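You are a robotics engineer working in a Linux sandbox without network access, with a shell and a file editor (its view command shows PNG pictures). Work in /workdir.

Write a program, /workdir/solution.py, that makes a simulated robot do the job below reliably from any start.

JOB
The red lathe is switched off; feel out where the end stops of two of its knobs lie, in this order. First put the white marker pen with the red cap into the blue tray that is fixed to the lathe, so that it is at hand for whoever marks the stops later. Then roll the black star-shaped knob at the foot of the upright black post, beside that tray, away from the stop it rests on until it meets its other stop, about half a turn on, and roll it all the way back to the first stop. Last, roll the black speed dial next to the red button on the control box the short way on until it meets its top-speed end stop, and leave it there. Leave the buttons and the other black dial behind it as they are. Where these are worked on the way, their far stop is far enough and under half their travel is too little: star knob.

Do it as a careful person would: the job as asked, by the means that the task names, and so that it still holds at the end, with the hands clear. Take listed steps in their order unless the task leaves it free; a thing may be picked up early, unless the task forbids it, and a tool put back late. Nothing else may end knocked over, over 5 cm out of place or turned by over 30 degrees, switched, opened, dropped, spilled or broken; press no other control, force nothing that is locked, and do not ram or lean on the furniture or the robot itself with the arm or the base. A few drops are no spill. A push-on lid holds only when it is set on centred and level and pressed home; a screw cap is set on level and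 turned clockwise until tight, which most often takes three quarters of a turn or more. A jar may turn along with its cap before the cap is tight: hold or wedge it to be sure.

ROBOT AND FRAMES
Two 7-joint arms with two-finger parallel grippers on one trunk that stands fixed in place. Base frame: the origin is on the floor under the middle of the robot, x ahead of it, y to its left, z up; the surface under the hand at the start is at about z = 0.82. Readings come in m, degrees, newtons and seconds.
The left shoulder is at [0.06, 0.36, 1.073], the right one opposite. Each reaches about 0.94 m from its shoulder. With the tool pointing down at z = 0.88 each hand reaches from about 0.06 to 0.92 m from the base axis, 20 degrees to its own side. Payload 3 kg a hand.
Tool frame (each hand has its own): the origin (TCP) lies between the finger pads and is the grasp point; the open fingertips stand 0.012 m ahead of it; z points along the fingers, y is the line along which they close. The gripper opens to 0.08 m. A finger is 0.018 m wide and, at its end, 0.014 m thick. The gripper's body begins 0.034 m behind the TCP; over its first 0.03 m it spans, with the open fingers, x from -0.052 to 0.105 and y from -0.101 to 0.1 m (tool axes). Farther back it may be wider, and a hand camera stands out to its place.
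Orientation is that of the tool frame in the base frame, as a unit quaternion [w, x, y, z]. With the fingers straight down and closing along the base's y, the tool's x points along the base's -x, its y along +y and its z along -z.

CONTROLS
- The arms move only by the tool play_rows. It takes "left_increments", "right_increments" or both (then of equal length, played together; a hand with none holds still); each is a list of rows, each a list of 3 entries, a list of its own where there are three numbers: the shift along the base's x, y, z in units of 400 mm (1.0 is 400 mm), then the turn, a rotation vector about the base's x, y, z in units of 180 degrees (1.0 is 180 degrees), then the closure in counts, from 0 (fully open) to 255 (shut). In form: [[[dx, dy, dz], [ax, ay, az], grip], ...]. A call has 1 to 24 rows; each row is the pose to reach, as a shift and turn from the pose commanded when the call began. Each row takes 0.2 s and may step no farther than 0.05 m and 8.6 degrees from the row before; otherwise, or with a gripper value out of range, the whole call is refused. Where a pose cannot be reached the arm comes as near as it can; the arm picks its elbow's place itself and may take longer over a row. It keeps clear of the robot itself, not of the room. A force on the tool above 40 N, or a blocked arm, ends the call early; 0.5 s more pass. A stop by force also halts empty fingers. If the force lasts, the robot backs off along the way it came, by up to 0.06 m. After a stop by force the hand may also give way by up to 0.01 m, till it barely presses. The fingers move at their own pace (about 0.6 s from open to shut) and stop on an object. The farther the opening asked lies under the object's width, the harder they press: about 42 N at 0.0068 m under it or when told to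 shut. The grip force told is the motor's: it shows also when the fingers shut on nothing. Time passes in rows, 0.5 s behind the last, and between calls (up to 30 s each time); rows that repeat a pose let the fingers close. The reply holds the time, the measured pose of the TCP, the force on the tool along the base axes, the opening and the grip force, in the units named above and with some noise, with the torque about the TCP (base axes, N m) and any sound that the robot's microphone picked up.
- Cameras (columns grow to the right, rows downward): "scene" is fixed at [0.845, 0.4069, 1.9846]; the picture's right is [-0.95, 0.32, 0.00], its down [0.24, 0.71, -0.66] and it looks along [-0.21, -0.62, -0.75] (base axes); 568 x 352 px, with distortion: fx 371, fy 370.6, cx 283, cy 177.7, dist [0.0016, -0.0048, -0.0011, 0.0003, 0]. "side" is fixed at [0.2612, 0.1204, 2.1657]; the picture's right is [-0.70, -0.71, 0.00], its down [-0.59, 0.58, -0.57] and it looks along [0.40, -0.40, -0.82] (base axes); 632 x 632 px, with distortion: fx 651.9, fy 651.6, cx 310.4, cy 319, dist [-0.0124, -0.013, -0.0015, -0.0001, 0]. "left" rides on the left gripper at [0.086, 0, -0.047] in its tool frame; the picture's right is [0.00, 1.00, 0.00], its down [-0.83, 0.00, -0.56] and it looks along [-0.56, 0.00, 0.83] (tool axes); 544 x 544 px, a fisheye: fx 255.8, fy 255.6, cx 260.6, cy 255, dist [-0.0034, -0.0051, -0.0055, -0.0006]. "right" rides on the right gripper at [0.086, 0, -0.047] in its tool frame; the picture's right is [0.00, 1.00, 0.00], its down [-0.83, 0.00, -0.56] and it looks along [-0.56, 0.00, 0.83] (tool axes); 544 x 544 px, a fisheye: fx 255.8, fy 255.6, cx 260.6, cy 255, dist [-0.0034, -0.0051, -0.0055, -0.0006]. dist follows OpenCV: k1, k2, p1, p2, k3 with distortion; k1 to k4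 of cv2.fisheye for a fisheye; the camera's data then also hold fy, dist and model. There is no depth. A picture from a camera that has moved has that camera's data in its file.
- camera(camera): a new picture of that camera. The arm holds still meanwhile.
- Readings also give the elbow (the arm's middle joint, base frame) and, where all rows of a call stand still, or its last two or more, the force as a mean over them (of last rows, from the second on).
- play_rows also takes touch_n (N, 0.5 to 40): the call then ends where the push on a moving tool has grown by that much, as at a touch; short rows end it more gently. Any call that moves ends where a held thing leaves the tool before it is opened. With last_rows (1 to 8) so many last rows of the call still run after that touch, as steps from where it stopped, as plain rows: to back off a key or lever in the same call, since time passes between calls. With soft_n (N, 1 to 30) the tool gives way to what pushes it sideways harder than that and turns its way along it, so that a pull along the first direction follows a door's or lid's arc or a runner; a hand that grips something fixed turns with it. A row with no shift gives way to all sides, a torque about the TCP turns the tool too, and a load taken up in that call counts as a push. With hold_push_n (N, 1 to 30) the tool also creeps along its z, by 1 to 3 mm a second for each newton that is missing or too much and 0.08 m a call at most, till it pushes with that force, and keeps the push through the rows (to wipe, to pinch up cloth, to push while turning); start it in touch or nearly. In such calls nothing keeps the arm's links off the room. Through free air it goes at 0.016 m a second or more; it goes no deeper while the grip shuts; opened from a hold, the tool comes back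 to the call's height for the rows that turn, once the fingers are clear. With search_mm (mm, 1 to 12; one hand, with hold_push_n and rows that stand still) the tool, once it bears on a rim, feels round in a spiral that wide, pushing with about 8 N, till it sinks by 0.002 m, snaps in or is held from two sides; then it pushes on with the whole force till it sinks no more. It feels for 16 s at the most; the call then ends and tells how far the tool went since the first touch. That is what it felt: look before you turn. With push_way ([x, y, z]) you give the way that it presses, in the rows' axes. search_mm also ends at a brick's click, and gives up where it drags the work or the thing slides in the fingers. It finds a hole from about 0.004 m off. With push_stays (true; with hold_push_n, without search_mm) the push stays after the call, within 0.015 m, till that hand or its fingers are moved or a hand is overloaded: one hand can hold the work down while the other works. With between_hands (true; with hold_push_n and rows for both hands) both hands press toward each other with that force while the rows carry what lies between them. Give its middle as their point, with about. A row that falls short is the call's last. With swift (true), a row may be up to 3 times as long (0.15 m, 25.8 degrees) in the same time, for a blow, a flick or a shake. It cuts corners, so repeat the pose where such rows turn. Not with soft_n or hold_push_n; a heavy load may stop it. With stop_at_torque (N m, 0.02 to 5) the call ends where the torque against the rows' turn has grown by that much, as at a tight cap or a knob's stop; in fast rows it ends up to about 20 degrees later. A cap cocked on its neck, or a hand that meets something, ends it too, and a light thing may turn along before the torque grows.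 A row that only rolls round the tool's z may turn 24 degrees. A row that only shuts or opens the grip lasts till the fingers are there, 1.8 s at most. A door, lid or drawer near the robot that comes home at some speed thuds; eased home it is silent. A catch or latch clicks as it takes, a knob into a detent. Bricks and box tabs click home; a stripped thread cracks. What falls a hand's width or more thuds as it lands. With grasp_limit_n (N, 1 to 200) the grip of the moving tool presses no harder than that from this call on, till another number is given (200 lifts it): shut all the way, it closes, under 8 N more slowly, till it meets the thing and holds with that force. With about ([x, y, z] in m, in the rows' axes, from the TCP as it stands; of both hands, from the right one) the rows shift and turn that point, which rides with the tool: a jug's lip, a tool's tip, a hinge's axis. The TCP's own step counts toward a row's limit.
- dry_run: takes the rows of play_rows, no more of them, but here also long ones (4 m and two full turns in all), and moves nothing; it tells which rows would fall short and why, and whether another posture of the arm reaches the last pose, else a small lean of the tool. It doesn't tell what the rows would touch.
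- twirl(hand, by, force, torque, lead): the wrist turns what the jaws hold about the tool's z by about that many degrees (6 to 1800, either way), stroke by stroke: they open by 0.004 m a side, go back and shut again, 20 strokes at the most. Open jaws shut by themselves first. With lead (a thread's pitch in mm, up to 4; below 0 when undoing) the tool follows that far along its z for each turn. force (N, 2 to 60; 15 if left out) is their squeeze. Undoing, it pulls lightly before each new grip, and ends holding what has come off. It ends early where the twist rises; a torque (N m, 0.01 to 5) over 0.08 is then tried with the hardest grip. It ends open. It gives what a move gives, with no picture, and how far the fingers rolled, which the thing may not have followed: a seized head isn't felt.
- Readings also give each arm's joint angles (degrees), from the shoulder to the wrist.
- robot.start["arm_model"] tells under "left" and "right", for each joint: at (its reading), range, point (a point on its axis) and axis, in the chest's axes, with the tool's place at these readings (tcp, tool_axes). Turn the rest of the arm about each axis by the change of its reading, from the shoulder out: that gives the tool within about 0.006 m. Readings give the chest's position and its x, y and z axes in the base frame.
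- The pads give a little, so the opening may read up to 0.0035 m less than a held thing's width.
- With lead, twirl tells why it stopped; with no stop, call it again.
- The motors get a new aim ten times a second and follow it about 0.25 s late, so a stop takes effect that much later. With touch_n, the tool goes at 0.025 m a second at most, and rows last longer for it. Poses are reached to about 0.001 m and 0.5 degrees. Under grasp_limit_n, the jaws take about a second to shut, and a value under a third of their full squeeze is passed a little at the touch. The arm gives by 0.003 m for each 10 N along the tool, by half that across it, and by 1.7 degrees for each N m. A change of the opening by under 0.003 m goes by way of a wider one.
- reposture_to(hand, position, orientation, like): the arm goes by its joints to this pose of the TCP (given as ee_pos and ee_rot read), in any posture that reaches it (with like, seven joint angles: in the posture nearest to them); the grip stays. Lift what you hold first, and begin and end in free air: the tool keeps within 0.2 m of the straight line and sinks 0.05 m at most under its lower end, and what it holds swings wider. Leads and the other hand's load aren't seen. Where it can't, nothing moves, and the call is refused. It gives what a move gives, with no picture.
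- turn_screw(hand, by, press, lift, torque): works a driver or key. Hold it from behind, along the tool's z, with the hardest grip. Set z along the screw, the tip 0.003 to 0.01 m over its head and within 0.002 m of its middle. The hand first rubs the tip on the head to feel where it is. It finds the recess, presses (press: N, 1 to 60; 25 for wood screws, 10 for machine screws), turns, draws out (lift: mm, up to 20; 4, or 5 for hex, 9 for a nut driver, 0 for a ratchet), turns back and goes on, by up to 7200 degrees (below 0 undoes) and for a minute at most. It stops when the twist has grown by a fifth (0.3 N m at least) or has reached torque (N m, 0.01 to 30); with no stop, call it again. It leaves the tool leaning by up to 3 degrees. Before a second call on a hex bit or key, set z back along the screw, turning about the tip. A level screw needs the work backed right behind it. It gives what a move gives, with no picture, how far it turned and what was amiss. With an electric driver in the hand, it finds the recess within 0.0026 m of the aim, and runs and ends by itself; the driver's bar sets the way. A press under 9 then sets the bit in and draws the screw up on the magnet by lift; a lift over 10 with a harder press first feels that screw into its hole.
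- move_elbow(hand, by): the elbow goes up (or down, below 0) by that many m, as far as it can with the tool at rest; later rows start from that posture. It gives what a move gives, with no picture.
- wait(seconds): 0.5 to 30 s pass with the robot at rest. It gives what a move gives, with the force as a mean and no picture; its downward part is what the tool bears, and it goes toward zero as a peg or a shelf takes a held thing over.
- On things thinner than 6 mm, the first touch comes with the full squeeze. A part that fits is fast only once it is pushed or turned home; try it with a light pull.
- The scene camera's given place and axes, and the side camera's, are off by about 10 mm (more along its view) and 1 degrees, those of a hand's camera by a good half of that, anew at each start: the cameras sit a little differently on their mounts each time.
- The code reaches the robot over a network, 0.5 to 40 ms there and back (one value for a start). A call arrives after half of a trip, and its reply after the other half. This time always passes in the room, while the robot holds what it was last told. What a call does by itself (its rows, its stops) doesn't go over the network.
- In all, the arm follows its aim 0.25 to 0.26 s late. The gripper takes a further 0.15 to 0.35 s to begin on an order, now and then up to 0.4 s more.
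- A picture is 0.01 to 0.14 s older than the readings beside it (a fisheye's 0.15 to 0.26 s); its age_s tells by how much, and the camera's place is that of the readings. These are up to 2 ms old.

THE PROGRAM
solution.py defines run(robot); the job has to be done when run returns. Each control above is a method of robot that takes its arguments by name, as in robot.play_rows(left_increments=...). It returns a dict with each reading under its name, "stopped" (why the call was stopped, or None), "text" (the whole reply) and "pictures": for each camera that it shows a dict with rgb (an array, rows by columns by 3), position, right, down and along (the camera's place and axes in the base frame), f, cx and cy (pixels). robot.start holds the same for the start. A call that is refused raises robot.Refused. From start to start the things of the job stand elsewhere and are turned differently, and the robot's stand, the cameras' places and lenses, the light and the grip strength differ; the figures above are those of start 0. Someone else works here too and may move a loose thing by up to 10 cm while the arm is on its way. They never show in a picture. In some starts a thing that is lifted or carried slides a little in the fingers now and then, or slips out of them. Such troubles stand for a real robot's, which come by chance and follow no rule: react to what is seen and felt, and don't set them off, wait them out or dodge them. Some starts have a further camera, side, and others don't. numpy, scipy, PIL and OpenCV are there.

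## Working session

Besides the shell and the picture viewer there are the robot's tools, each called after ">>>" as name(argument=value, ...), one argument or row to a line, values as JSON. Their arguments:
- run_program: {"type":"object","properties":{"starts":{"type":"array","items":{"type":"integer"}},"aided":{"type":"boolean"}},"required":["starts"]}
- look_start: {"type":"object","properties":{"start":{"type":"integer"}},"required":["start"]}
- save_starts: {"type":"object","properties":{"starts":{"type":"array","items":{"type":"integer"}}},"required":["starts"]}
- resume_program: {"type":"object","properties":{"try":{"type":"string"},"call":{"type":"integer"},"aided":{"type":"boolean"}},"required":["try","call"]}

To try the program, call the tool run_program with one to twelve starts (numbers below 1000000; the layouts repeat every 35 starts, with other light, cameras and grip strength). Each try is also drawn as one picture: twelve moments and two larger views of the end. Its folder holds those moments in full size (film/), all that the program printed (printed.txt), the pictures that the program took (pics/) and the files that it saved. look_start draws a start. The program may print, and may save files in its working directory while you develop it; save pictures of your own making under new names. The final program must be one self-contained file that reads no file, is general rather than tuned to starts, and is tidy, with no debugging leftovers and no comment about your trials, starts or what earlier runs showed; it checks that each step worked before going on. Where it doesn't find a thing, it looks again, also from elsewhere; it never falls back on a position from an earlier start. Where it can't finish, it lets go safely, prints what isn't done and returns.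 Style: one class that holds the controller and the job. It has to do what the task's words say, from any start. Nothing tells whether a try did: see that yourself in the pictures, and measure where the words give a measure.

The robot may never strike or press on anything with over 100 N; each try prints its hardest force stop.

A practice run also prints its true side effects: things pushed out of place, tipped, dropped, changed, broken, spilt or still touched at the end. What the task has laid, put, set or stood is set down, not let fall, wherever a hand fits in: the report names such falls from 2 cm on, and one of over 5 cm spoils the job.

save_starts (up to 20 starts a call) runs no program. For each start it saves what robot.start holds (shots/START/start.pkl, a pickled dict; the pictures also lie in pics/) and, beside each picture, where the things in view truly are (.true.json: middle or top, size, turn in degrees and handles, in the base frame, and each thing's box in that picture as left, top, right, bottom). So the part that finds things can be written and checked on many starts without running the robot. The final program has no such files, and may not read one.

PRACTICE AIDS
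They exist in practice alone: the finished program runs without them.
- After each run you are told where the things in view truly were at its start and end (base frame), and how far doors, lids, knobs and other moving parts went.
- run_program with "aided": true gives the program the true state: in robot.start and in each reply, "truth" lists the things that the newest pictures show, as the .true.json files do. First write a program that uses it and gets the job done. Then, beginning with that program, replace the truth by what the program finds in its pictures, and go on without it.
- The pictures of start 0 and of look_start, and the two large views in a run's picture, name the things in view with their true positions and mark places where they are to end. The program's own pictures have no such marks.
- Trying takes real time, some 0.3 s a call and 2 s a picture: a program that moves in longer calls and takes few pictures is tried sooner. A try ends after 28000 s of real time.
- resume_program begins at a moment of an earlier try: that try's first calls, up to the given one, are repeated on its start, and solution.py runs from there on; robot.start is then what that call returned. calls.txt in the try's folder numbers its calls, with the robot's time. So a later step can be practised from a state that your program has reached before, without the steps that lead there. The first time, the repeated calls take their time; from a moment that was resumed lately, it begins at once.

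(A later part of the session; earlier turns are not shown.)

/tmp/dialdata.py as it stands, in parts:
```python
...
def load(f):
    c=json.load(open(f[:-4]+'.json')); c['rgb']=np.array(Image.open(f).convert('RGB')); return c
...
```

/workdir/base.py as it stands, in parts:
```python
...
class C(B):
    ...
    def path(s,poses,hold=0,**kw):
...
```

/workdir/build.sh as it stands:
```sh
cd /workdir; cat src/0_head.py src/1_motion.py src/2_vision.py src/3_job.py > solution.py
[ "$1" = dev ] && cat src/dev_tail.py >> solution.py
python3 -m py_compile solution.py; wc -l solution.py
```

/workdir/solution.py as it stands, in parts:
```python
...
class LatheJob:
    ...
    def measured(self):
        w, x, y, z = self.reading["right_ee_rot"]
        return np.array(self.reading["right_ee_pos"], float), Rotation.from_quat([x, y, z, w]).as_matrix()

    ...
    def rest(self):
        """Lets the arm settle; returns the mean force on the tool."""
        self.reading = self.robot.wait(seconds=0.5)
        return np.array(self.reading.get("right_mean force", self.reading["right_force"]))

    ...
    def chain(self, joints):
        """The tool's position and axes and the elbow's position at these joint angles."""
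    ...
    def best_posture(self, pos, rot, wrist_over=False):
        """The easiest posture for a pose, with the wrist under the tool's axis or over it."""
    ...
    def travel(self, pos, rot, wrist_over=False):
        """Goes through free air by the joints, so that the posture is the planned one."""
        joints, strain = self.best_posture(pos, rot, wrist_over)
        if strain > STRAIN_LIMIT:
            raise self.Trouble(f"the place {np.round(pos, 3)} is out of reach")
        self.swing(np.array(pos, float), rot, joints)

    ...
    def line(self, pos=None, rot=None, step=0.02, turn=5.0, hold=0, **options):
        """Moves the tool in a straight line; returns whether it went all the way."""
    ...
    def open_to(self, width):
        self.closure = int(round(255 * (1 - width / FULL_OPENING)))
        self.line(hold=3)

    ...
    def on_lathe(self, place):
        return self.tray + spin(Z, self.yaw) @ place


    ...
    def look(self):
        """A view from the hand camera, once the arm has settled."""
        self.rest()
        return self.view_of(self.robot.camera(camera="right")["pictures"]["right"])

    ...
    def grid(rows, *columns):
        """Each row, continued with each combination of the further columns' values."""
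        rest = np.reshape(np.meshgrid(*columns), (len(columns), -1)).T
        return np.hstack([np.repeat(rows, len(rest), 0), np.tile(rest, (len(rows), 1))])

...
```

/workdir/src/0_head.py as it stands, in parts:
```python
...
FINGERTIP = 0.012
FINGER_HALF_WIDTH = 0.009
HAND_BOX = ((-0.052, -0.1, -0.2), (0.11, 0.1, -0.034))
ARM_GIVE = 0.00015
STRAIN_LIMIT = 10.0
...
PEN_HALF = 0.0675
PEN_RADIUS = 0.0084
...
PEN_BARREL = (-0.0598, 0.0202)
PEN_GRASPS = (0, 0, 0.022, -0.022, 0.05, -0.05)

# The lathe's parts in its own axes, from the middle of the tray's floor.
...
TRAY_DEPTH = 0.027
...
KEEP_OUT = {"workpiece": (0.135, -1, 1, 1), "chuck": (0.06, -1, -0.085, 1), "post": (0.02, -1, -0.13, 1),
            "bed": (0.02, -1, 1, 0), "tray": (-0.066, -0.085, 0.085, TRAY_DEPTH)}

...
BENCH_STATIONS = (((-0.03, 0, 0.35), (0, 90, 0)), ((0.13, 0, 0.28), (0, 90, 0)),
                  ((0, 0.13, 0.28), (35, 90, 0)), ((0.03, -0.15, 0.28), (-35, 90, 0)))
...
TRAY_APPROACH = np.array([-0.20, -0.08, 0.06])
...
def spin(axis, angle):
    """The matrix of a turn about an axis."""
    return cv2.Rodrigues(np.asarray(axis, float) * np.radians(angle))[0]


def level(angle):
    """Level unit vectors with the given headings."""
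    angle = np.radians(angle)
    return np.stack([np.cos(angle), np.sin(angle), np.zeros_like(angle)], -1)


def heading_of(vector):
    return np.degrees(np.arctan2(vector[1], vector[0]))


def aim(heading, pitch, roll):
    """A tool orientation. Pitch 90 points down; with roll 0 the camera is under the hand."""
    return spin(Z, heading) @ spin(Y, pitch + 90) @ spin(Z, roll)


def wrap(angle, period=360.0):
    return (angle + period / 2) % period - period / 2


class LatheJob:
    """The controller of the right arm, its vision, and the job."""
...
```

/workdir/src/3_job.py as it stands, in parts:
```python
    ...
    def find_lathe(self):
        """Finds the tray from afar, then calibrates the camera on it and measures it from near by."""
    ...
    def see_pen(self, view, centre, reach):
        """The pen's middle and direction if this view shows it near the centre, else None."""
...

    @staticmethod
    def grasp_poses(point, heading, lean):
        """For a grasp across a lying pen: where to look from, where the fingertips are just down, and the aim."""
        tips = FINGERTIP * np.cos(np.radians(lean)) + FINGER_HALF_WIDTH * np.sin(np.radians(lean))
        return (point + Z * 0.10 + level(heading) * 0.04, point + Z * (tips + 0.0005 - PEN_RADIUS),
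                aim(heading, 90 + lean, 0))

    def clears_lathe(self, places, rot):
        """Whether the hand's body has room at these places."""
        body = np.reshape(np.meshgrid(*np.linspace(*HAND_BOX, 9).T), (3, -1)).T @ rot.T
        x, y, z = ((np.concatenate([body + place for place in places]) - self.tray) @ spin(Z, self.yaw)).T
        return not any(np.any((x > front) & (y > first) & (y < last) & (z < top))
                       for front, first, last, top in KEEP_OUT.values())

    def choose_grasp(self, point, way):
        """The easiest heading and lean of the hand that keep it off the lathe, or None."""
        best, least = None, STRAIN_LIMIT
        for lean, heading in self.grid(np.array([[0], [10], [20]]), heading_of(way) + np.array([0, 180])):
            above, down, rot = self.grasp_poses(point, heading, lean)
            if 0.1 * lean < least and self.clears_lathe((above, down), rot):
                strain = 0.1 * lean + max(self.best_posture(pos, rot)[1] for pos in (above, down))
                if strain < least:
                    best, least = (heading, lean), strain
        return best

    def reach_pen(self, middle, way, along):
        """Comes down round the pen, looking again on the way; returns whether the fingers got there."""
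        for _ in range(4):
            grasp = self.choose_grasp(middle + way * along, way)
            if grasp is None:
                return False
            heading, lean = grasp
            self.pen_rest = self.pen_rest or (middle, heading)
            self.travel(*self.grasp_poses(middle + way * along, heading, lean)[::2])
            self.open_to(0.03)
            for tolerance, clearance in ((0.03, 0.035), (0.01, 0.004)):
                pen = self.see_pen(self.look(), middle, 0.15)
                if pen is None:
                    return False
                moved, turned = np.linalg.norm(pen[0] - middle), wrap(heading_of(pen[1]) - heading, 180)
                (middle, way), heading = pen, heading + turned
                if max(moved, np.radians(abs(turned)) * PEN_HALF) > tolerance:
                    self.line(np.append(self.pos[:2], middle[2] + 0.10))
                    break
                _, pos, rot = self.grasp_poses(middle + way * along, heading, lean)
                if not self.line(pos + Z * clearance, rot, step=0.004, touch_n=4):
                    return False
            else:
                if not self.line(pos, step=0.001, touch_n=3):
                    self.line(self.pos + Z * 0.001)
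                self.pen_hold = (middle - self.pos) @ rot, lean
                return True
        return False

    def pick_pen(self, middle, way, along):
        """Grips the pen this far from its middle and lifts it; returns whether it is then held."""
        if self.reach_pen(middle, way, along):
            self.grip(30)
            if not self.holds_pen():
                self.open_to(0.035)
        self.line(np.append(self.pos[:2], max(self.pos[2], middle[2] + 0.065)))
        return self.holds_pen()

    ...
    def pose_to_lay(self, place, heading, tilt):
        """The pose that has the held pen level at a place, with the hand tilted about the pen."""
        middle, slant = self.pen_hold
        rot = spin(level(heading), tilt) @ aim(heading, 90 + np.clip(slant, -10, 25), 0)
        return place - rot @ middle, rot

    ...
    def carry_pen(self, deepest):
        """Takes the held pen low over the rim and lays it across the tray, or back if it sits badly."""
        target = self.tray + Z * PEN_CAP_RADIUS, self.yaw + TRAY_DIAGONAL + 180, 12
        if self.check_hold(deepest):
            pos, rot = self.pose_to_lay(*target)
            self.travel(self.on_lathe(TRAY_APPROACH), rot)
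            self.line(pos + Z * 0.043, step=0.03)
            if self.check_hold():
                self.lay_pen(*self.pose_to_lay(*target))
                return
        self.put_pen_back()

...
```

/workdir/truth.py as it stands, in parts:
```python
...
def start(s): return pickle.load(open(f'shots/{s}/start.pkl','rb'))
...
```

>>> run_program(
  starts=[1],
  aided=true,
)

```text
start 1: the program ran to its end; ended at 854 s after 422 calls; force stops 8, the hardest at 48 N; side effects: none; picture: runs/029_start1/film.png
truly, at the start (base frame, m): marker pen middle [0.316, -0.119, 0.829], turned -30.0 degrees; blue dust tray top [0.798, 0.0, 0.968], turned -90.0 degrees; star knob middle [0.846, -0.172, 0.998], turned to 180.0 degrees (shut 0.0, open 180.0); speed dial middle [0.923, -0.347, 1.216], turned to 235.0 degrees (shut 0.0, open 270.0)
truly, at the end (base frame, m): marker pen middle [0.316, -0.119, 0.829], turned -30.0 degrees; blue dust tray top [0.798, 0.0, 0.968], turned -90.0 degrees; star knob middle [0.846, -0.172, 0.998], turned to 180.0 degrees (shut 0.0, open 180.0); speed dial middle [0.923, -0.347, 1.216], turned to 235.0 degrees (shut 0.0, open 270.0); masking tape middle [0.68, -0.08, 0.832], turned -90.0 degrees; open wax tin middle [0.61, 0.025, 0.832], turned -90.0 degrees; hand brush middle [0.541, -0.149, 0.838], turned -84.0 degrees; tee handle jaw key middle [0.694, -0.198, 0.826], turned -102.0 degrees; white felt buffing stick middle [0.616, 0.1, 0.828], turned -86.0 degrees; accessory post middle [0.884, -0.15, 1.047], slid to -0.0 (shut 0.0, open 0.035); green fine sanding stick middle [0.616, 0.15, 0.828], turned -89.0 degrees; widest spiral blue shaving middle [0.825, 0.029, 0.823], turned -90.0 degrees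; first chuck jaw middle [0.914, -0.103, 1.101], slid to 0.008 (shut 0.0, open 0.014); chuck screw middle [0.916, -0.137, 1.132], turned to 853.3 degrees (shut 0.0, open 1440.0); grey sanding stick middle [0.616, 0.2, 0.828], turned -92.0 degrees; tool rest banjo middle [0.943, -0.117, 0.973], slid to -0.0 (shut -0.05, open 0.012)
truly, parts that move: star knob turns from 0 (shut) to 180 (open) degrees: 180 at the start, 180 to 180 on the way, 180 at the end; speed dial turns from 0 (shut) to 270 (open) degrees: 235 at the start, 235 to 235 on the way, 235 at the end; chuck screw turns from 0 (shut) to 1440 (open) degrees: 853.3 at the start, 853.3 to 853.3 on the way, 853.3 at the end; green start button slides from 0 (shut) to 4 (open) mm: -0 at the start, -0 to -0 on the way, -0 at the end; first chuck jaw slides from 0 (shut) to 14 (open) mm: 8 at the start, 8 to 8 on the way, 8 at the end; fourth chuck jaw slides from 0 (shut) to 14 (open) mm: 8 at the start, 8 to 8 on the way, 8 at the end; accessory post slides from 0 (shut) to 35 (open) mm: -0 at the start, -0 to -0 on the way, -0 at the end; red stop button slides from 0 (shut) to 4 (open) mm: -0 at the start, -0 to -0 on the way, -0 at the end
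bad 18
```

```bash
cd /workdir; cat runs/029_start1/sweep.txt | cut -c1-260 | awk '{ if ($0 ~ /FAIL|NONE|False/ || $(NF-2)>2 || $(NF-1)>1) print; else n++ } END {print n, "fine"}'; awk '{print $NF}' runs/029_start1/sweep.txt | sort -n | head -3
```

```text
0.275 -0.44 75 NONE
0.275 -0.44 105 (np.float64(285.0), np.float64(20.0)) above FAIL stopped (right hand): the arm was blocked (hand on something outside); the commanded pose is now the measured one
0.275 -0.3 105 NONE
0.275 -0.15 75 (np.float64(75.0), np.float64(10.0)) above FAIL it found no way there; nothing moved
0.275 0 105 (np.float64(285.0), np.float64(0.0)) above FAIL it found no way there; nothing moved
0.5 -0.3 15 [15.  0.] True 11.5 2.3 -0.1904
0.5 -0.3 45 [45.  0.] False 18.5 2.4 -0.1985
0.5 -0.3 75 [75.  0.] False 18.5 2.7 -0.2512
0.5 -0.3 105 [285.   0.] False 18.5 2.6 -0.1744
0.5 -0.3 135 [315.   0.] False 18.1 3.2 -0.1932
0.5 -0.3 165 [345.   0.] True 11.3 2.7 -0.2007
0.5 -0.15 15 [15.  0.] False 14.4 0.2 -0.1897
0.5 -0.15 45 [45.  0.] True 15.9 3.6 -0.1834
0.5 -0.15 75 [75.  0.] False 17.3 3.1 -0.1942
0.5 -0.15 105 [285.   0.] False 19.3 2.7 -0.158
0.5 -0.15 135 [315.   0.] True 5.0 1.2 -0.1774
0.5 -0.15 165 [345.   0.] True 4.2 1.1 -0.1898
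0.5 0 165 [345.   0.] False 2.3 0.1 -0.1468
52 fine
-0.2689
-0.2625
-0.2512
```

```bash
cd /workdir; python3 - <<'EOF'
p='src/3_job.py'; s=open(p).read()
a=s.index('    def choose_grasp'); b=s.index('            for tolerance, clearance in')
s=s[:a]+'''    def grasp_options(self, point, way):
        """The headings and leans of the hand for which there is room, the easiest first."""
        options = []
        for lean, heading in self.grid(np.array([[0], [10], [20]]), heading_of(way) + np.array([0, 180])):
            above, down, rot = self.grasp_poses(point, heading, lean)
            if self.has_room((above, down), rot):
                strain = max(self.best_posture(pos, rot)[1] for pos in (above, down))
                options.append((strain + 0.1 * lean, heading, lean))
        return [(heading, lean) for strain, heading, lean in sorted(options) if strain < STRAIN_LIMIT]

    def hover(self, point, way):
        """Goes over the pen; returns the heading and lean that the arm could take, or None."""
        for grasp in self.grasp_options(point, way):
            above, _, rot = self.grasp_poses(point, *grasp)
            try:
                self.travel(above, rot)
                return grasp
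            except self.robot.Refused:
                continue
        return None

    def reach_pen(self, middle, way, along):
        """Comes down round the pen, looking again on the way; returns whether the fingers got there."""
        for _ in range(4):
            grasp = self.hover(middle + way * along, way)
            if grasp is None:
                return False
            heading, lean = grasp
            self.pen_rest = self.pen_rest or (middle, heading)
            self.open_to(0.03)
'''+s[b:]
s=s.replace("def clears_lathe","def has_room")
open(p,'w').write(s)
p='src/0_head.py'; s=open(p).read()
s=s.replace('''"tray": (-0.066, -0.085, 0.085, TRAY_DEPTH)}''','''"tray": (-0.066, -0.085, 0.085, TRAY_DEPTH), "wall": (-1, -1, -0.54, 1)}''')
open(p,'w').write(s)
p='src/dev_tail.py'; s=open(p).read()
s=s.replace("choose_grasp","hover")
open(p,'w').write(s)
EOF
cat > src/sweep.py <<'EOF'

def run(robot):
    s = LatheJob(robot); s.find_lathe(); s.open_to(0.03)
    centre = np.array([0.45, -0.15, s.bench_z]); out = open('sweep.txt', 'w'); bad = 0
    for x, hs in XS:
        for y in YS:
            for h in hs:
                m = np.array([x, y, s.bench_z + PEN_RADIUS]); res = []
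                for g in s.grasp_options(m, level(h)):
                    above, down, rot = s.grasp_poses(m, *g); step = 'station'
                    try:
                        s.travel(centre + BENCH_STATIONS[0][0], aim(0, 90, 0)); step = 'above'
                        s.travel(above, rot); step = 'down'
                        ok = s.line(down + Z * 0.02); s.rest(); p, r = s.measured(); e = np.linalg.norm(p - down - Z * 0.02); a = np.degrees(np.linalg.norm(cv2.Rodrigues(r @ rot.T)[0]))
                        s.line(down + Z * 0.06); step = 'carry'
                        s.pen_hold = np.zeros(3), g[1]
                        s.travel(s.on_lathe(TRAY_APPROACH), s.pose_to_lay(s.tray, s.yaw + 302, 12)[1])
                        good = ok and e < 0.002 and a < 1
                        res.append(f"{g[0]:.0f}/{g[1]:.0f} " + ('ok' if good else f"SHORT {ok} {e*1000:.0f} {a:.0f}"))
                        if good: break
                    except (s.Trouble, robot.Refused) as t:
                        res.append(f"{g[0]:.0f}/{g[1]:.0f} FAIL {step} {str(t)[:50]}")
                print(x, y, h, ' | '.join(res) or 'NONE', file=out, flush=True)
XS = ((0.272, (75, 90, 105)), (0.30, (10, 40, 65, 90, 115, 140, 165)))
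YS = (-0.42, -0.36, -0.3, -0.22, -0.15, -0.08, 0, 0.1)
EOF
sh build.sh; cat src/sweep.py >> solution.py
```

```text
967 solution.py
```

>>> run_program(
  starts=[0],
  aided=true,
)

```text
start 0: the program ran to its end; ended at 1021 s after 460 calls; force stops 1, the hardest at 40 N; side effects: none; picture: runs/030_start0/film.png
truly, at the start (base frame, m): marker pen middle [0.328, -0.349, 0.829], turned 92.0 degrees; blue dust tray top [0.798, -0.05, 0.968], turned -90.0 degrees; star knob middle [0.846, -0.222, 0.998], turned to 180.0 degrees (shut 0.0, open 180.0); speed dial middle [0.923, -0.397, 1.216], turned to 235.0 degrees (shut 0.0, open 270.0)
truly, at the end (base frame, m): marker pen middle [0.344, -0.334, 0.828], turned 85.0 degrees; blue dust tray top [0.798, -0.05, 0.968], turned -90.0 degrees; star knob middle [0.846, -0.222, 0.998], turned to 180.0 degrees (shut 0.0, open 180.0); speed dial middle [0.923, -0.397, 1.216], turned to 235.0 degrees (shut 0.0, open 270.0); masking tape middle [0.68, -0.13, 0.832], turned -90.0 degrees; open wax tin middle [0.61, -0.025, 0.832], turned -90.0 degrees; hand brush middle [0.546, -0.195, 0.838], turned -90.0 degrees; tee handle jaw key middle [0.694, -0.248, 0.826], turned -102.0 degrees; white felt buffing stick middle [0.616, 0.05, 0.828], turned -86.0 degrees; accessory post middle [0.884, -0.2, 1.047], slid to -0.0 (shut 0.0, open 0.035); green fine sanding stick middle [0.616, 0.1, 0.828], turned -89.0 degrees; widest spiral blue shaving middle [0.825, -0.021, 0.823], turned -90.0 degrees; first chuck jaw middle [0.914, -0.153, 1.101], slid to 0.008 (shut 0.0, open 0.014); chuck screw middle [0.916, -0.187, 1.132], turned to 853.3 degrees (shut 0.0, open 1440.0); grey sanding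 stick middle [0.616, 0.15, 0.828], turned -92.0 degrees; tool rest banjo middle [0.943, -0.167, 0.973], slid to -0.0 (shut -0.05, open 0.012)
truly, parts that move: star knob turns from 0 (shut) to 180 (open) degrees: 180 at the start, 180 to 180 on the way, 180 at the end; speed dial turns from 0 (shut) to 270 (open) degrees: 235 at the start, 235 to 235 on the way, 235 at the end; chuck screw turns from 0 (shut) to 1440 (open) degrees: 853.3 at the start, 853.3 to 853.3 on the way, 853.3 at the end; green start button slides from 0 (shut) to 4 (open) mm: -0 at the start, -0 to -0 on the way, -0 at the end; first chuck jaw slides from 0 (shut) to 14 (open) mm: 8 at the start, 8 to 8 on the way, 8 at the end; fourth chuck jaw slides from 0 (shut) to 14 (open) mm: 8 at the start, 8 to 8 on the way, 8 at the end; red stop button slides from 0 (shut) to 4 (open) mm: -0 at the start, -0 to -0 on the way, -0 at the end; accessory post slides from 0 (shut) to 35 (open) mm: -0 at the start, -0 to -0 on the way, -0 at the end
```

```bash
cd /workdir; f=$(ls -d runs/030*)/sweep.txt; grep -vE "^[-0-9. ]+/[0-9]+ ok$" $f | cut -c1-300; grep -cE "^[-0-9. ]+/[0-9]+ ok$" $f
```

```text
0.272 -0.42 75 NONE
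0.272 -0.42 90 NONE
0.272 -0.42 105 NONE
0.272 -0.36 75 NONE
0.272 -0.36 90 NONE
0.272 -0.36 105 NONE
0.272 -0.3 90 NONE
0.272 -0.3 105 NONE
0.272 -0.22 90 90/0 SHORT True 14 0 | 90/10 ok
0.272 -0.22 105 NONE
0.272 0 105 285/0 FAIL above it found no way there; nothing moved | 105/20 ok
0.3 -0.42 65 65/10 FAIL carry stopped (right hand): the force on the tool passed
0.3 -0.36 65 NONE
0.3 -0.36 90 NONE
0.3 0 90 270/0 FAIL above it found no way there; nothing moved | 90/10 ok
65
```

```bash
cd /workdir; sh build.sh >/dev/null; cat > /tmp/sweep2.py <<'EOF'
import sys,pickle,time,numpy as np
sys.path.insert(0,'/workdir')
import solution as S
np.set_printoptions(suppress=True,precision=2,linewidth=200)
class R: pass
r=R(); r.start=pickle.load(open('/workdir/shots/0/start.pkl','rb'))
j=S.LatheJob(r); j.tray=np.array([0.798,-0.05,0.968])
j.reading=dict(r.start); j.reading['right_joint angles']=j.best_posture(np.array([0.42,-0.15,1.17]),S.aim(0,90,0))[0]
for x,y,h in ((0.272,-0.3,90),(0.3,-0.36,90),(0.272,-0.36,90),(0.272,-0.22,105),(0.272,-0.42,90)):
    m=np.array([x,y,0.8284]); print(x,y,h)
    for hd in (h,h+180):
        for lean in (0,20):
            a,d,rot=j.grasp_poses(m,hd,lean); o=[]
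            for p in (a,d):
                q,c=j.best_posture(p,rot); t,ax,e=j.chain(q)
                o.append(f"{c:6.1f} {q.round()} err {np.linalg.norm(t-p)*1000:.0f} elb {e}")
            print('  ',hd,lean,j.has_room((a,d),rot),' || '.join(o))
EOF
python3 /tmp/sweep2.py
```

```text
0.272 -0.3 90
   90 0 True   58.6 [ 149.   99. -106.  174.   74.  101. -116.] err 8 elb [-0.17 -0.13  1.05] ||  395.1 [ 138.   66.  -85.  174.   90.   68. -125.] err 24 elb [-0.1  -0.1   1.19]
   90 20 True    6.8 [ 159.   87. -102.  171.   58.   85. -101.] err 0 elb [-0.21 -0.17  1.11] ||   18.1 [ 155.   88.  -76.  174.   84.   80. -106.] err 4 elb [-0.19 -0.16  1.07]
   270 0 True  347.2 [ 129.   99. -108.  174.   70.  103.   44.] err 21 elb [-0.08 -0.06  1.05] ||  396.0 [138.  67. -85. 174.  90.  68.  55.] err 25 elb [-0.1  -0.1   1.19]
   270 20 True  201.0 [ 108.   99. -112.  174.   76.  121.   26.] err 15 elb [ 0.03 -0.04  1.05] ||   37.8 [ 132.  -10. -151.  163. -136.  -20. -153.] err 0 elb [ 0.18 -0.43  1.37]
0.3 -0.36 90
   90 0 True   17.6 [ 134.   95. -107.  174.   73.   97. -130.] err 3 elb [-0.1  -0.08  1.07] ||   71.1 [ 122.   64.  -87.  174.   89.   65. -141.] err 10 elb [-0.02 -0.07  1.21]
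   90 20 True    2.7 [ 148.   85. -102.  173.   59.   78. -113.] err 0 elb [-0.16 -0.13  1.12] ||    9.4 [ 139.   86.  -74.  174.   88.   73. -121.] err 3 elb [-0.13 -0.09  1.07]
   270 0 True   20.4 [ 115.   95. -107.  174.   73.   97.   31.] err 3 elb [-0.   -0.04  1.07] ||   71.3 [122.  64. -87. 174.  89.  65.  39.] err 10 elb [-0.02 -0.07  1.21]
   270 20 True    2.6 [ 115.   56. -129.  173.   59.   78.   28.] err 0 elb [ 0.02 -0.12  1.29] ||    9.2 [108.  53. -96. 174.  88.  73.  21.] err 3 elb [ 0.06 -0.1   1.27]
0.272 -0.36 90
   90 0 True  293.8 [ 134.   99. -108.  174.   71.  103. -131.] err 19 elb [-0.1  -0.08  1.05] ||  616.7 [ 122.   66.  -85.  174.   90.   68. -141.] err 31 elb [-0.02 -0.07  1.19]
   90 20 True   68.8 [ 151.   99.  -99.  174.   63.   93. -115.] err 9 elb [-0.17 -0.14  1.04] ||  321.8 [ 143.   92.  -72.  174.   89.   81. -119.] err 21 elb [-0.15 -0.11  1.04]
   270 0 True  297.9 [ 113.   99. -108.  174.   71.  103.   28.] err 19 elb [ 0.01 -0.04  1.05] ||   20.8 [  69.   13.  -82.  163. -140.  -20. -141.] err 0 elb [ 0.17 -0.31  1.38]
   270 20 True   14.1 [  97.   92. -112.  174.   72.  114.   13.] err 2 elb [ 0.1  -0.04  1.09] ||   32.1 [ -13.   11.  -20.  162. -132.  -28. -170.] err 0 elb [ 0.19 -0.42  1.37]
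0.272 -0.22 105
   105 0 True    9.9 [ 162.   88. -106.  170.   74.   91. -114.] err 0 elb [-0.22 -0.19  1.1 ] ||    4.8 [ 155.   58.  -89.  174.   87.   58. -123.] err 0 elb [-0.15 -0.17  1.24]
   105 20 True   18.4 [ 164.   96.  -98.  164.   64.   93. -107.] err 2 elb [-0.22 -0.19  1.05] ||    5.3 [158.  51. -85. 171.  62.  45. -98.] err 0 elb [-0.14 -0.19  1.26]
   285 0 True   12.8 [ 149.   94. -107.  174.   73.   96.   50.] err 3 elb [-0.17 -0.13  1.08] ||    4.7 [155.  58. -89. 174.  87.  58.  57.] err 0 elb [-0.15 -0.17  1.24]
   285 20 True   14.1 [ 132.   91. -112.  174.   80.  110.   35.] err 3 elb [-0.1  -0.07  1.1 ] ||   23.8 [  -2.   11.    4.  160. -126.  -23. -156.] err 0 elb [ 0.2  -0.36  1.37]
0.272 -0.42 90
   90 0 True  348.6 [ 118.   99. -108.  174.   70.  103. -147.] err 21 elb [-0.02 -0.04  1.05] ||  399.0 [ 106.   66.  -85.  174.   90.   67. -157.] err 25 elb [ 0.06 -0.06  1.2 ]
   90 20 True  437.8 [ 136.   99.  -99.  174.   64.   90. -129.] err 24 elb [-0.11 -0.08  1.04] ||   20.4 [  81.   29.  -86.  161. -149.  -18.   57.] err 0 elb [ 0.17 -0.21  1.35]
   270 0 True   64.2 [  98.   99. -106.  174.   74.  101.   14.] err 8 elb [ 0.09 -0.04  1.05] ||   21.9 [  52.   15.  -82.  162. -135.  -22. -162.] err 0 elb [ 0.18 -0.34  1.37]
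   270 20 True    1.8 [  99.   55. -127.  172.   54.   80.   14.] err 0 elb [ 0.09 -0.12  1.29] ||   15.9 [ 91.  69. -92. 174.  88.  90.   7.] err 4 elb [ 0.14 -0.06  1.19]
```

```bash
cd /workdir; python3 - <<'EOF'
p='src/3_job.py'; s=open(p).read()
a=s.index('    @staticmethod\n    def grasp_poses'); b=s.index('    def has_room')
s=s[:a]+'''    @staticmethod
    def grasp_poses(point, heading, lean, tilt):
        """For a grasp across a lying pen: where to look from, where the fingertips are just down, and the aim."""
        rot = spin(level(heading), tilt) @ aim(heading, 90 + lean, 0)
        lowest = np.abs(rot[2]) @ [FINGER_HALF_WIDTH, PEN_OPENING / 2 + FINGER_THICKNESS, FINGERTIP]
        return point + Z * 0.10 + level(heading) * 0.04, point + Z * (lowest + 0.0005 - PEN_RADIUS), rot

'''+s[b:]
a=s.index('    def grasp_options'); b=s.index('    def pick_pen')
s=s[:a]+'''    def grasp_options(self, point, way):
        """Yields the heading, lean and tilt of grasps that have room and are easy, the most upright first."""
        for lean, tilt in PEN_SLANTS:
            options = []
            for heading in (heading_of(way), heading_of(-way)):
                above, down, rot = self.grasp_poses(point, heading, lean, tilt)
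                if self.has_room((above, down), rot):
                    options.append((max(self.best_posture(pos, rot)[1] for pos in (above, down)), heading))
            yield from ((heading, lean, tilt) for strain, heading in sorted(options) if strain < STRAIN_LIMIT / 4)

    def hover(self, point, way):
        """Goes over the pen; returns the grasp that the arm could take, or None."""
        for grasp in self.grasp_options(point, way):
            above, _, rot = self.grasp_poses(point, *grasp)
            try:
                self.travel(above, rot)
                return grasp
            except self.robot.Refused:
                continue
        return None

    def reach_pen(self, middle, way, along):
        """Comes down round the pen, looking again on the way; returns whether the fingers got there."""
        for _ in range(4):
            grasp = self.hover(middle + way * along, way)
            if grasp is None:
                return False
            heading, lean, tilt = grasp
            self.pen_rest = self.pen_rest or (middle, heading)
            self.open_to(PEN_OPENING)
            for tolerance, clearance in ((0.03, 0.035), (0.01, 0.004)):
                pen = self.see_pen(self.look(), middle, 0.15)
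                if pen is None:
                    return False
                moved, turned = np.linalg.norm(pen[0] - middle), wrap(heading_of(pen[1]) - heading, 180)
                (middle, way), heading = pen, heading + turned
                if max(moved, np.radians(abs(turned)) * PEN_HALF) > tolerance:
                    self.line(np.append(self.pos[:2], middle[2] + 0.10))
                    break
                _, pos, rot = self.grasp_poses(middle + way * along, heading, lean, tilt)
                if not self.line(pos + Z * clearance, rot, step=0.004, touch_n=4):
                    return False
            else:
                if not self.line(pos, step=0.001, touch_n=3):
                    self.line(self.pos + Z * 0.001)
                self.pen_hold = (middle - self.pos) @ rot, lean
                return True
        return False

'''+s[b:]
s=s.replace("                self.open_to(0.035)\n","                self.open_to(PEN_OPENING + 0.005)\n")
s=s.replace('''            pos, rot = self.pose_to_lay(*target)
            self.travel(self.on_lathe(TRAY_APPROACH), rot)
''','''            approach = self.on_lathe(TRAY_APPROACH)
            pos, rot = self.pose_to_lay(*target)
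            self.line(self.pos + (approach - self.pos) * [0.3, 0.3, 0.6], step=0.03)
            self.travel(approach, rot)
''')
open(p,'w').write(s)
p='src/0_head.py'; s=open(p).read()
s=s.replace("PEN_GRASPS = (0, 0, 0.022, -0.022, 0.05, -0.05)\n","""
# Grasps of the pen in the order they are tried: places along it, and the hand's lean along it and tilt about it.
PEN_GRASPS = (0, 0, 0.022, -0.022, 0.05, -0.05)
PEN_SLANTS = ((0, 0), (10, 0), (20, 0), (0, 10), (0, -10), (20, 10), (20, -10))
PEN_OPENING = 0.03
""")
s=s.replace("FINGER_HALF_WIDTH = 0.009\n","FINGER_HALF_WIDTH = 0.009\nFINGER_THICKNESS = 0.014\n")
open(p,'w').write(s)
EOF
sh build.sh; cat > /tmp/sweep3.py <<'EOF'
import sys,pickle,time,numpy as np
sys.path.insert(0,'/workdir')
import solution as S
class R: pass
r=R(); r.start=pickle.load(open('/workdir/shots/0/start.pkl','rb'))
j=S.LatheJob(r); j.tray=np.array([0.798,-0.05,0.968])
j.reading=dict(r.start); j.reading['right_joint angles']=j.best_posture(np.array([0.42,-0.15,1.17]),S.aim(0,90,0))[0]
for x in map(float,sys.argv[1:]):
  for y in (-0.44,-0.38,-0.32,-0.26,-0.2,-0.1,0,0.1):
    out=[]
    for h in (10,45,70,90,110,135):
        if x-0.0675*abs(np.cos(np.radians(h)))<0.24: out.append('     -      '); continue
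        g=next(j.grasp_options(np.array([x,y,0.8284]),S.level(h)),None)
        out.append('%4.0f/%2d/%3d '%g if g else '    NONE    ')
    print(x,'%5.2f'%y,'|'.join(out),flush=True)
EOF
(python3 /tmp/sweep3.py 0.272 0.31 > /tmp/a.txt & python3 /tmp/sweep3.py 0.29 0.33 > /tmp/b.txt; wait); cat /tmp/a.txt /tmp/b.txt | sort -s -k1,1n
```

```text
974 solution.py
0.272 -0.44      -      |     -      |    NONE    |    NONE    |    NONE    |     -      
0.272 -0.38      -      |     -      |    NONE    |    NONE    | -70/20/-10 |     -      
0.272 -0.32      -      |     -      |    NONE    |    NONE    | -70/20/-10 |     -      
0.272 -0.26      -      |     -      |  70/20/  0 |  90/ 0/ 10 | 110/ 0/ 10 |     -      
0.272 -0.20      -      |     -      |  70/10/  0 |  90/ 0/ 10 | 110/ 0/ 10 |     -      
0.272 -0.10      -      |     -      |-110/ 0/-10 | -90/ 0/-10 | -70/ 0/  0 |     -      
0.272  0.00      -      |     -      |  70/10/  0 | -90/ 0/  0 | 110/20/  0 |     -      
0.272  0.10      -      |     -      |  70/ 0/  0 |  90/ 0/  0 | 110/ 0/  0 |     -      
0.29 -0.44      -      |  45/20/ 10 |  70/ 0/ 10 | -90/ 0/-10 |    NONE    |    NONE    
0.29 -0.38      -      |  45/20/ 10 |    NONE    | -90/20/-10 | -70/20/  0 | -45/20/  0 
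0.29 -0.32      -      |    NONE    |    NONE    | -90/20/-10 | -70/20/-10 | -45/20/  0 
0.29 -0.26      -      |  45/10/  0 |  70/10/  0 |  90/10/  0 | 110/ 0/ 10 | -45/10/  0 
0.29 -0.20      -      |  45/ 0/  0 |  70/ 0/  0 |  90/ 0/  0 | -70/ 0/  0 | -45/ 0/  0 
0.29 -0.10      -      |  45/20/  0 |  70/10/  0 | -90/ 0/  0 | -70/ 0/  0 | -45/ 0/  0 
0.29  0.00      -      |  45/10/  0 |  70/10/  0 | -90/ 0/  0 | 110/10/  0 | -45/20/  0 
0.29  0.10      -      |  45/ 0/  0 |  70/ 0/  0 |  90/ 0/  0 | 110/ 0/  0 | -45/ 0/  0 
0.31 -0.44   10/ 0/  0 |  45/ 0/  0 |  70/ 0/ 10 | -90/ 0/  0 | -70/ 0/  0 | -45/ 0/  0 
0.31 -0.38   10/10/  0 |  45/10/  0 |  70/ 0/ 10 | -90/20/  0 | -70/10/  0 | -45/10/  0 
0.31 -0.32   10/10/  0 |  45/10/  0 |  70/20/  0 |  90/20/  0 | -70/10/  0 | -45/10/  0 
0.31 -0.26   10/ 0/  0 |  45/ 0/  0 |  70/ 0/  0 |  90/ 0/  0 | 110/ 0/  0 | -45/ 0/  0 
0.31 -0.20   10/ 0/  0 |  45/ 0/  0 |  70/ 0/  0 |  90/ 0/  0 | -70/ 0/  0 | -45/ 0/  0 
0.31 -0.10   10/ 0/  0 |  45/ 0/  0 |-110/ 0/  0 | -90/ 0/  0 | -70/ 0/  0 | -45/ 0/  0 
0.31  0.00   10/ 0/  0 |  45/ 0/  0 |  70/ 0/  0 |  90/ 0/  0 | 110/10/  0 | 135/20/  0 
0.31  0.10   10/ 0/  0 |  45/ 0/  0 |  70/ 0/  0 |  90/ 0/  0 | 110/ 0/  0 | -45/ 0/  0 
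0.33 -0.44   10/ 0/  0 |  45/ 0/  0 |  70/ 0/  0 | -90/ 0/  0 | -70/ 0/  0 | -45/ 0/  0 
0.33 -0.38   10/ 0/  0 |  45/ 0/  0 |  70/ 0/  0 | -90/ 0/  0 | -70/ 0/  0 | -45/ 0/  0 
0.33 -0.32   10/ 0/  0 |  45/ 0/  0 |  70/ 0/  0 |  90/ 0/  0 | -70/ 0/  0 | -45/ 0/  0 
0.33 -0.26   10/ 0/  0 |  45/ 0/  0 |  70/ 0/  0 |  90/ 0/  0 | -70/ 0/  0 | -45/ 0/  0 
0.33 -0.20   10/ 0/  0 |  45/ 0/  0 |  70/ 0/  0 |  90/ 0/  0 | -70/ 0/  0 | -45/ 0/  0 
0.33 -0.10   10/ 0/  0 |  45/ 0/  0 |  70/ 0/  0 | -90/ 0/  0 | -70/ 0/  0 | -45/ 0/  0 
0.33  0.00   10/ 0/  0 |  45/ 0/  0 |  70/ 0/  0 |  90/ 0/  0 | 110/ 0/  0 | -45/ 0/  0 
0.33  0.10   10/ 0/  0 |  45/ 0/  0 |  70/ 0/  0 |  90/ 0/  0 | 110/ 0/  0 | -45/ 0/  0 
```

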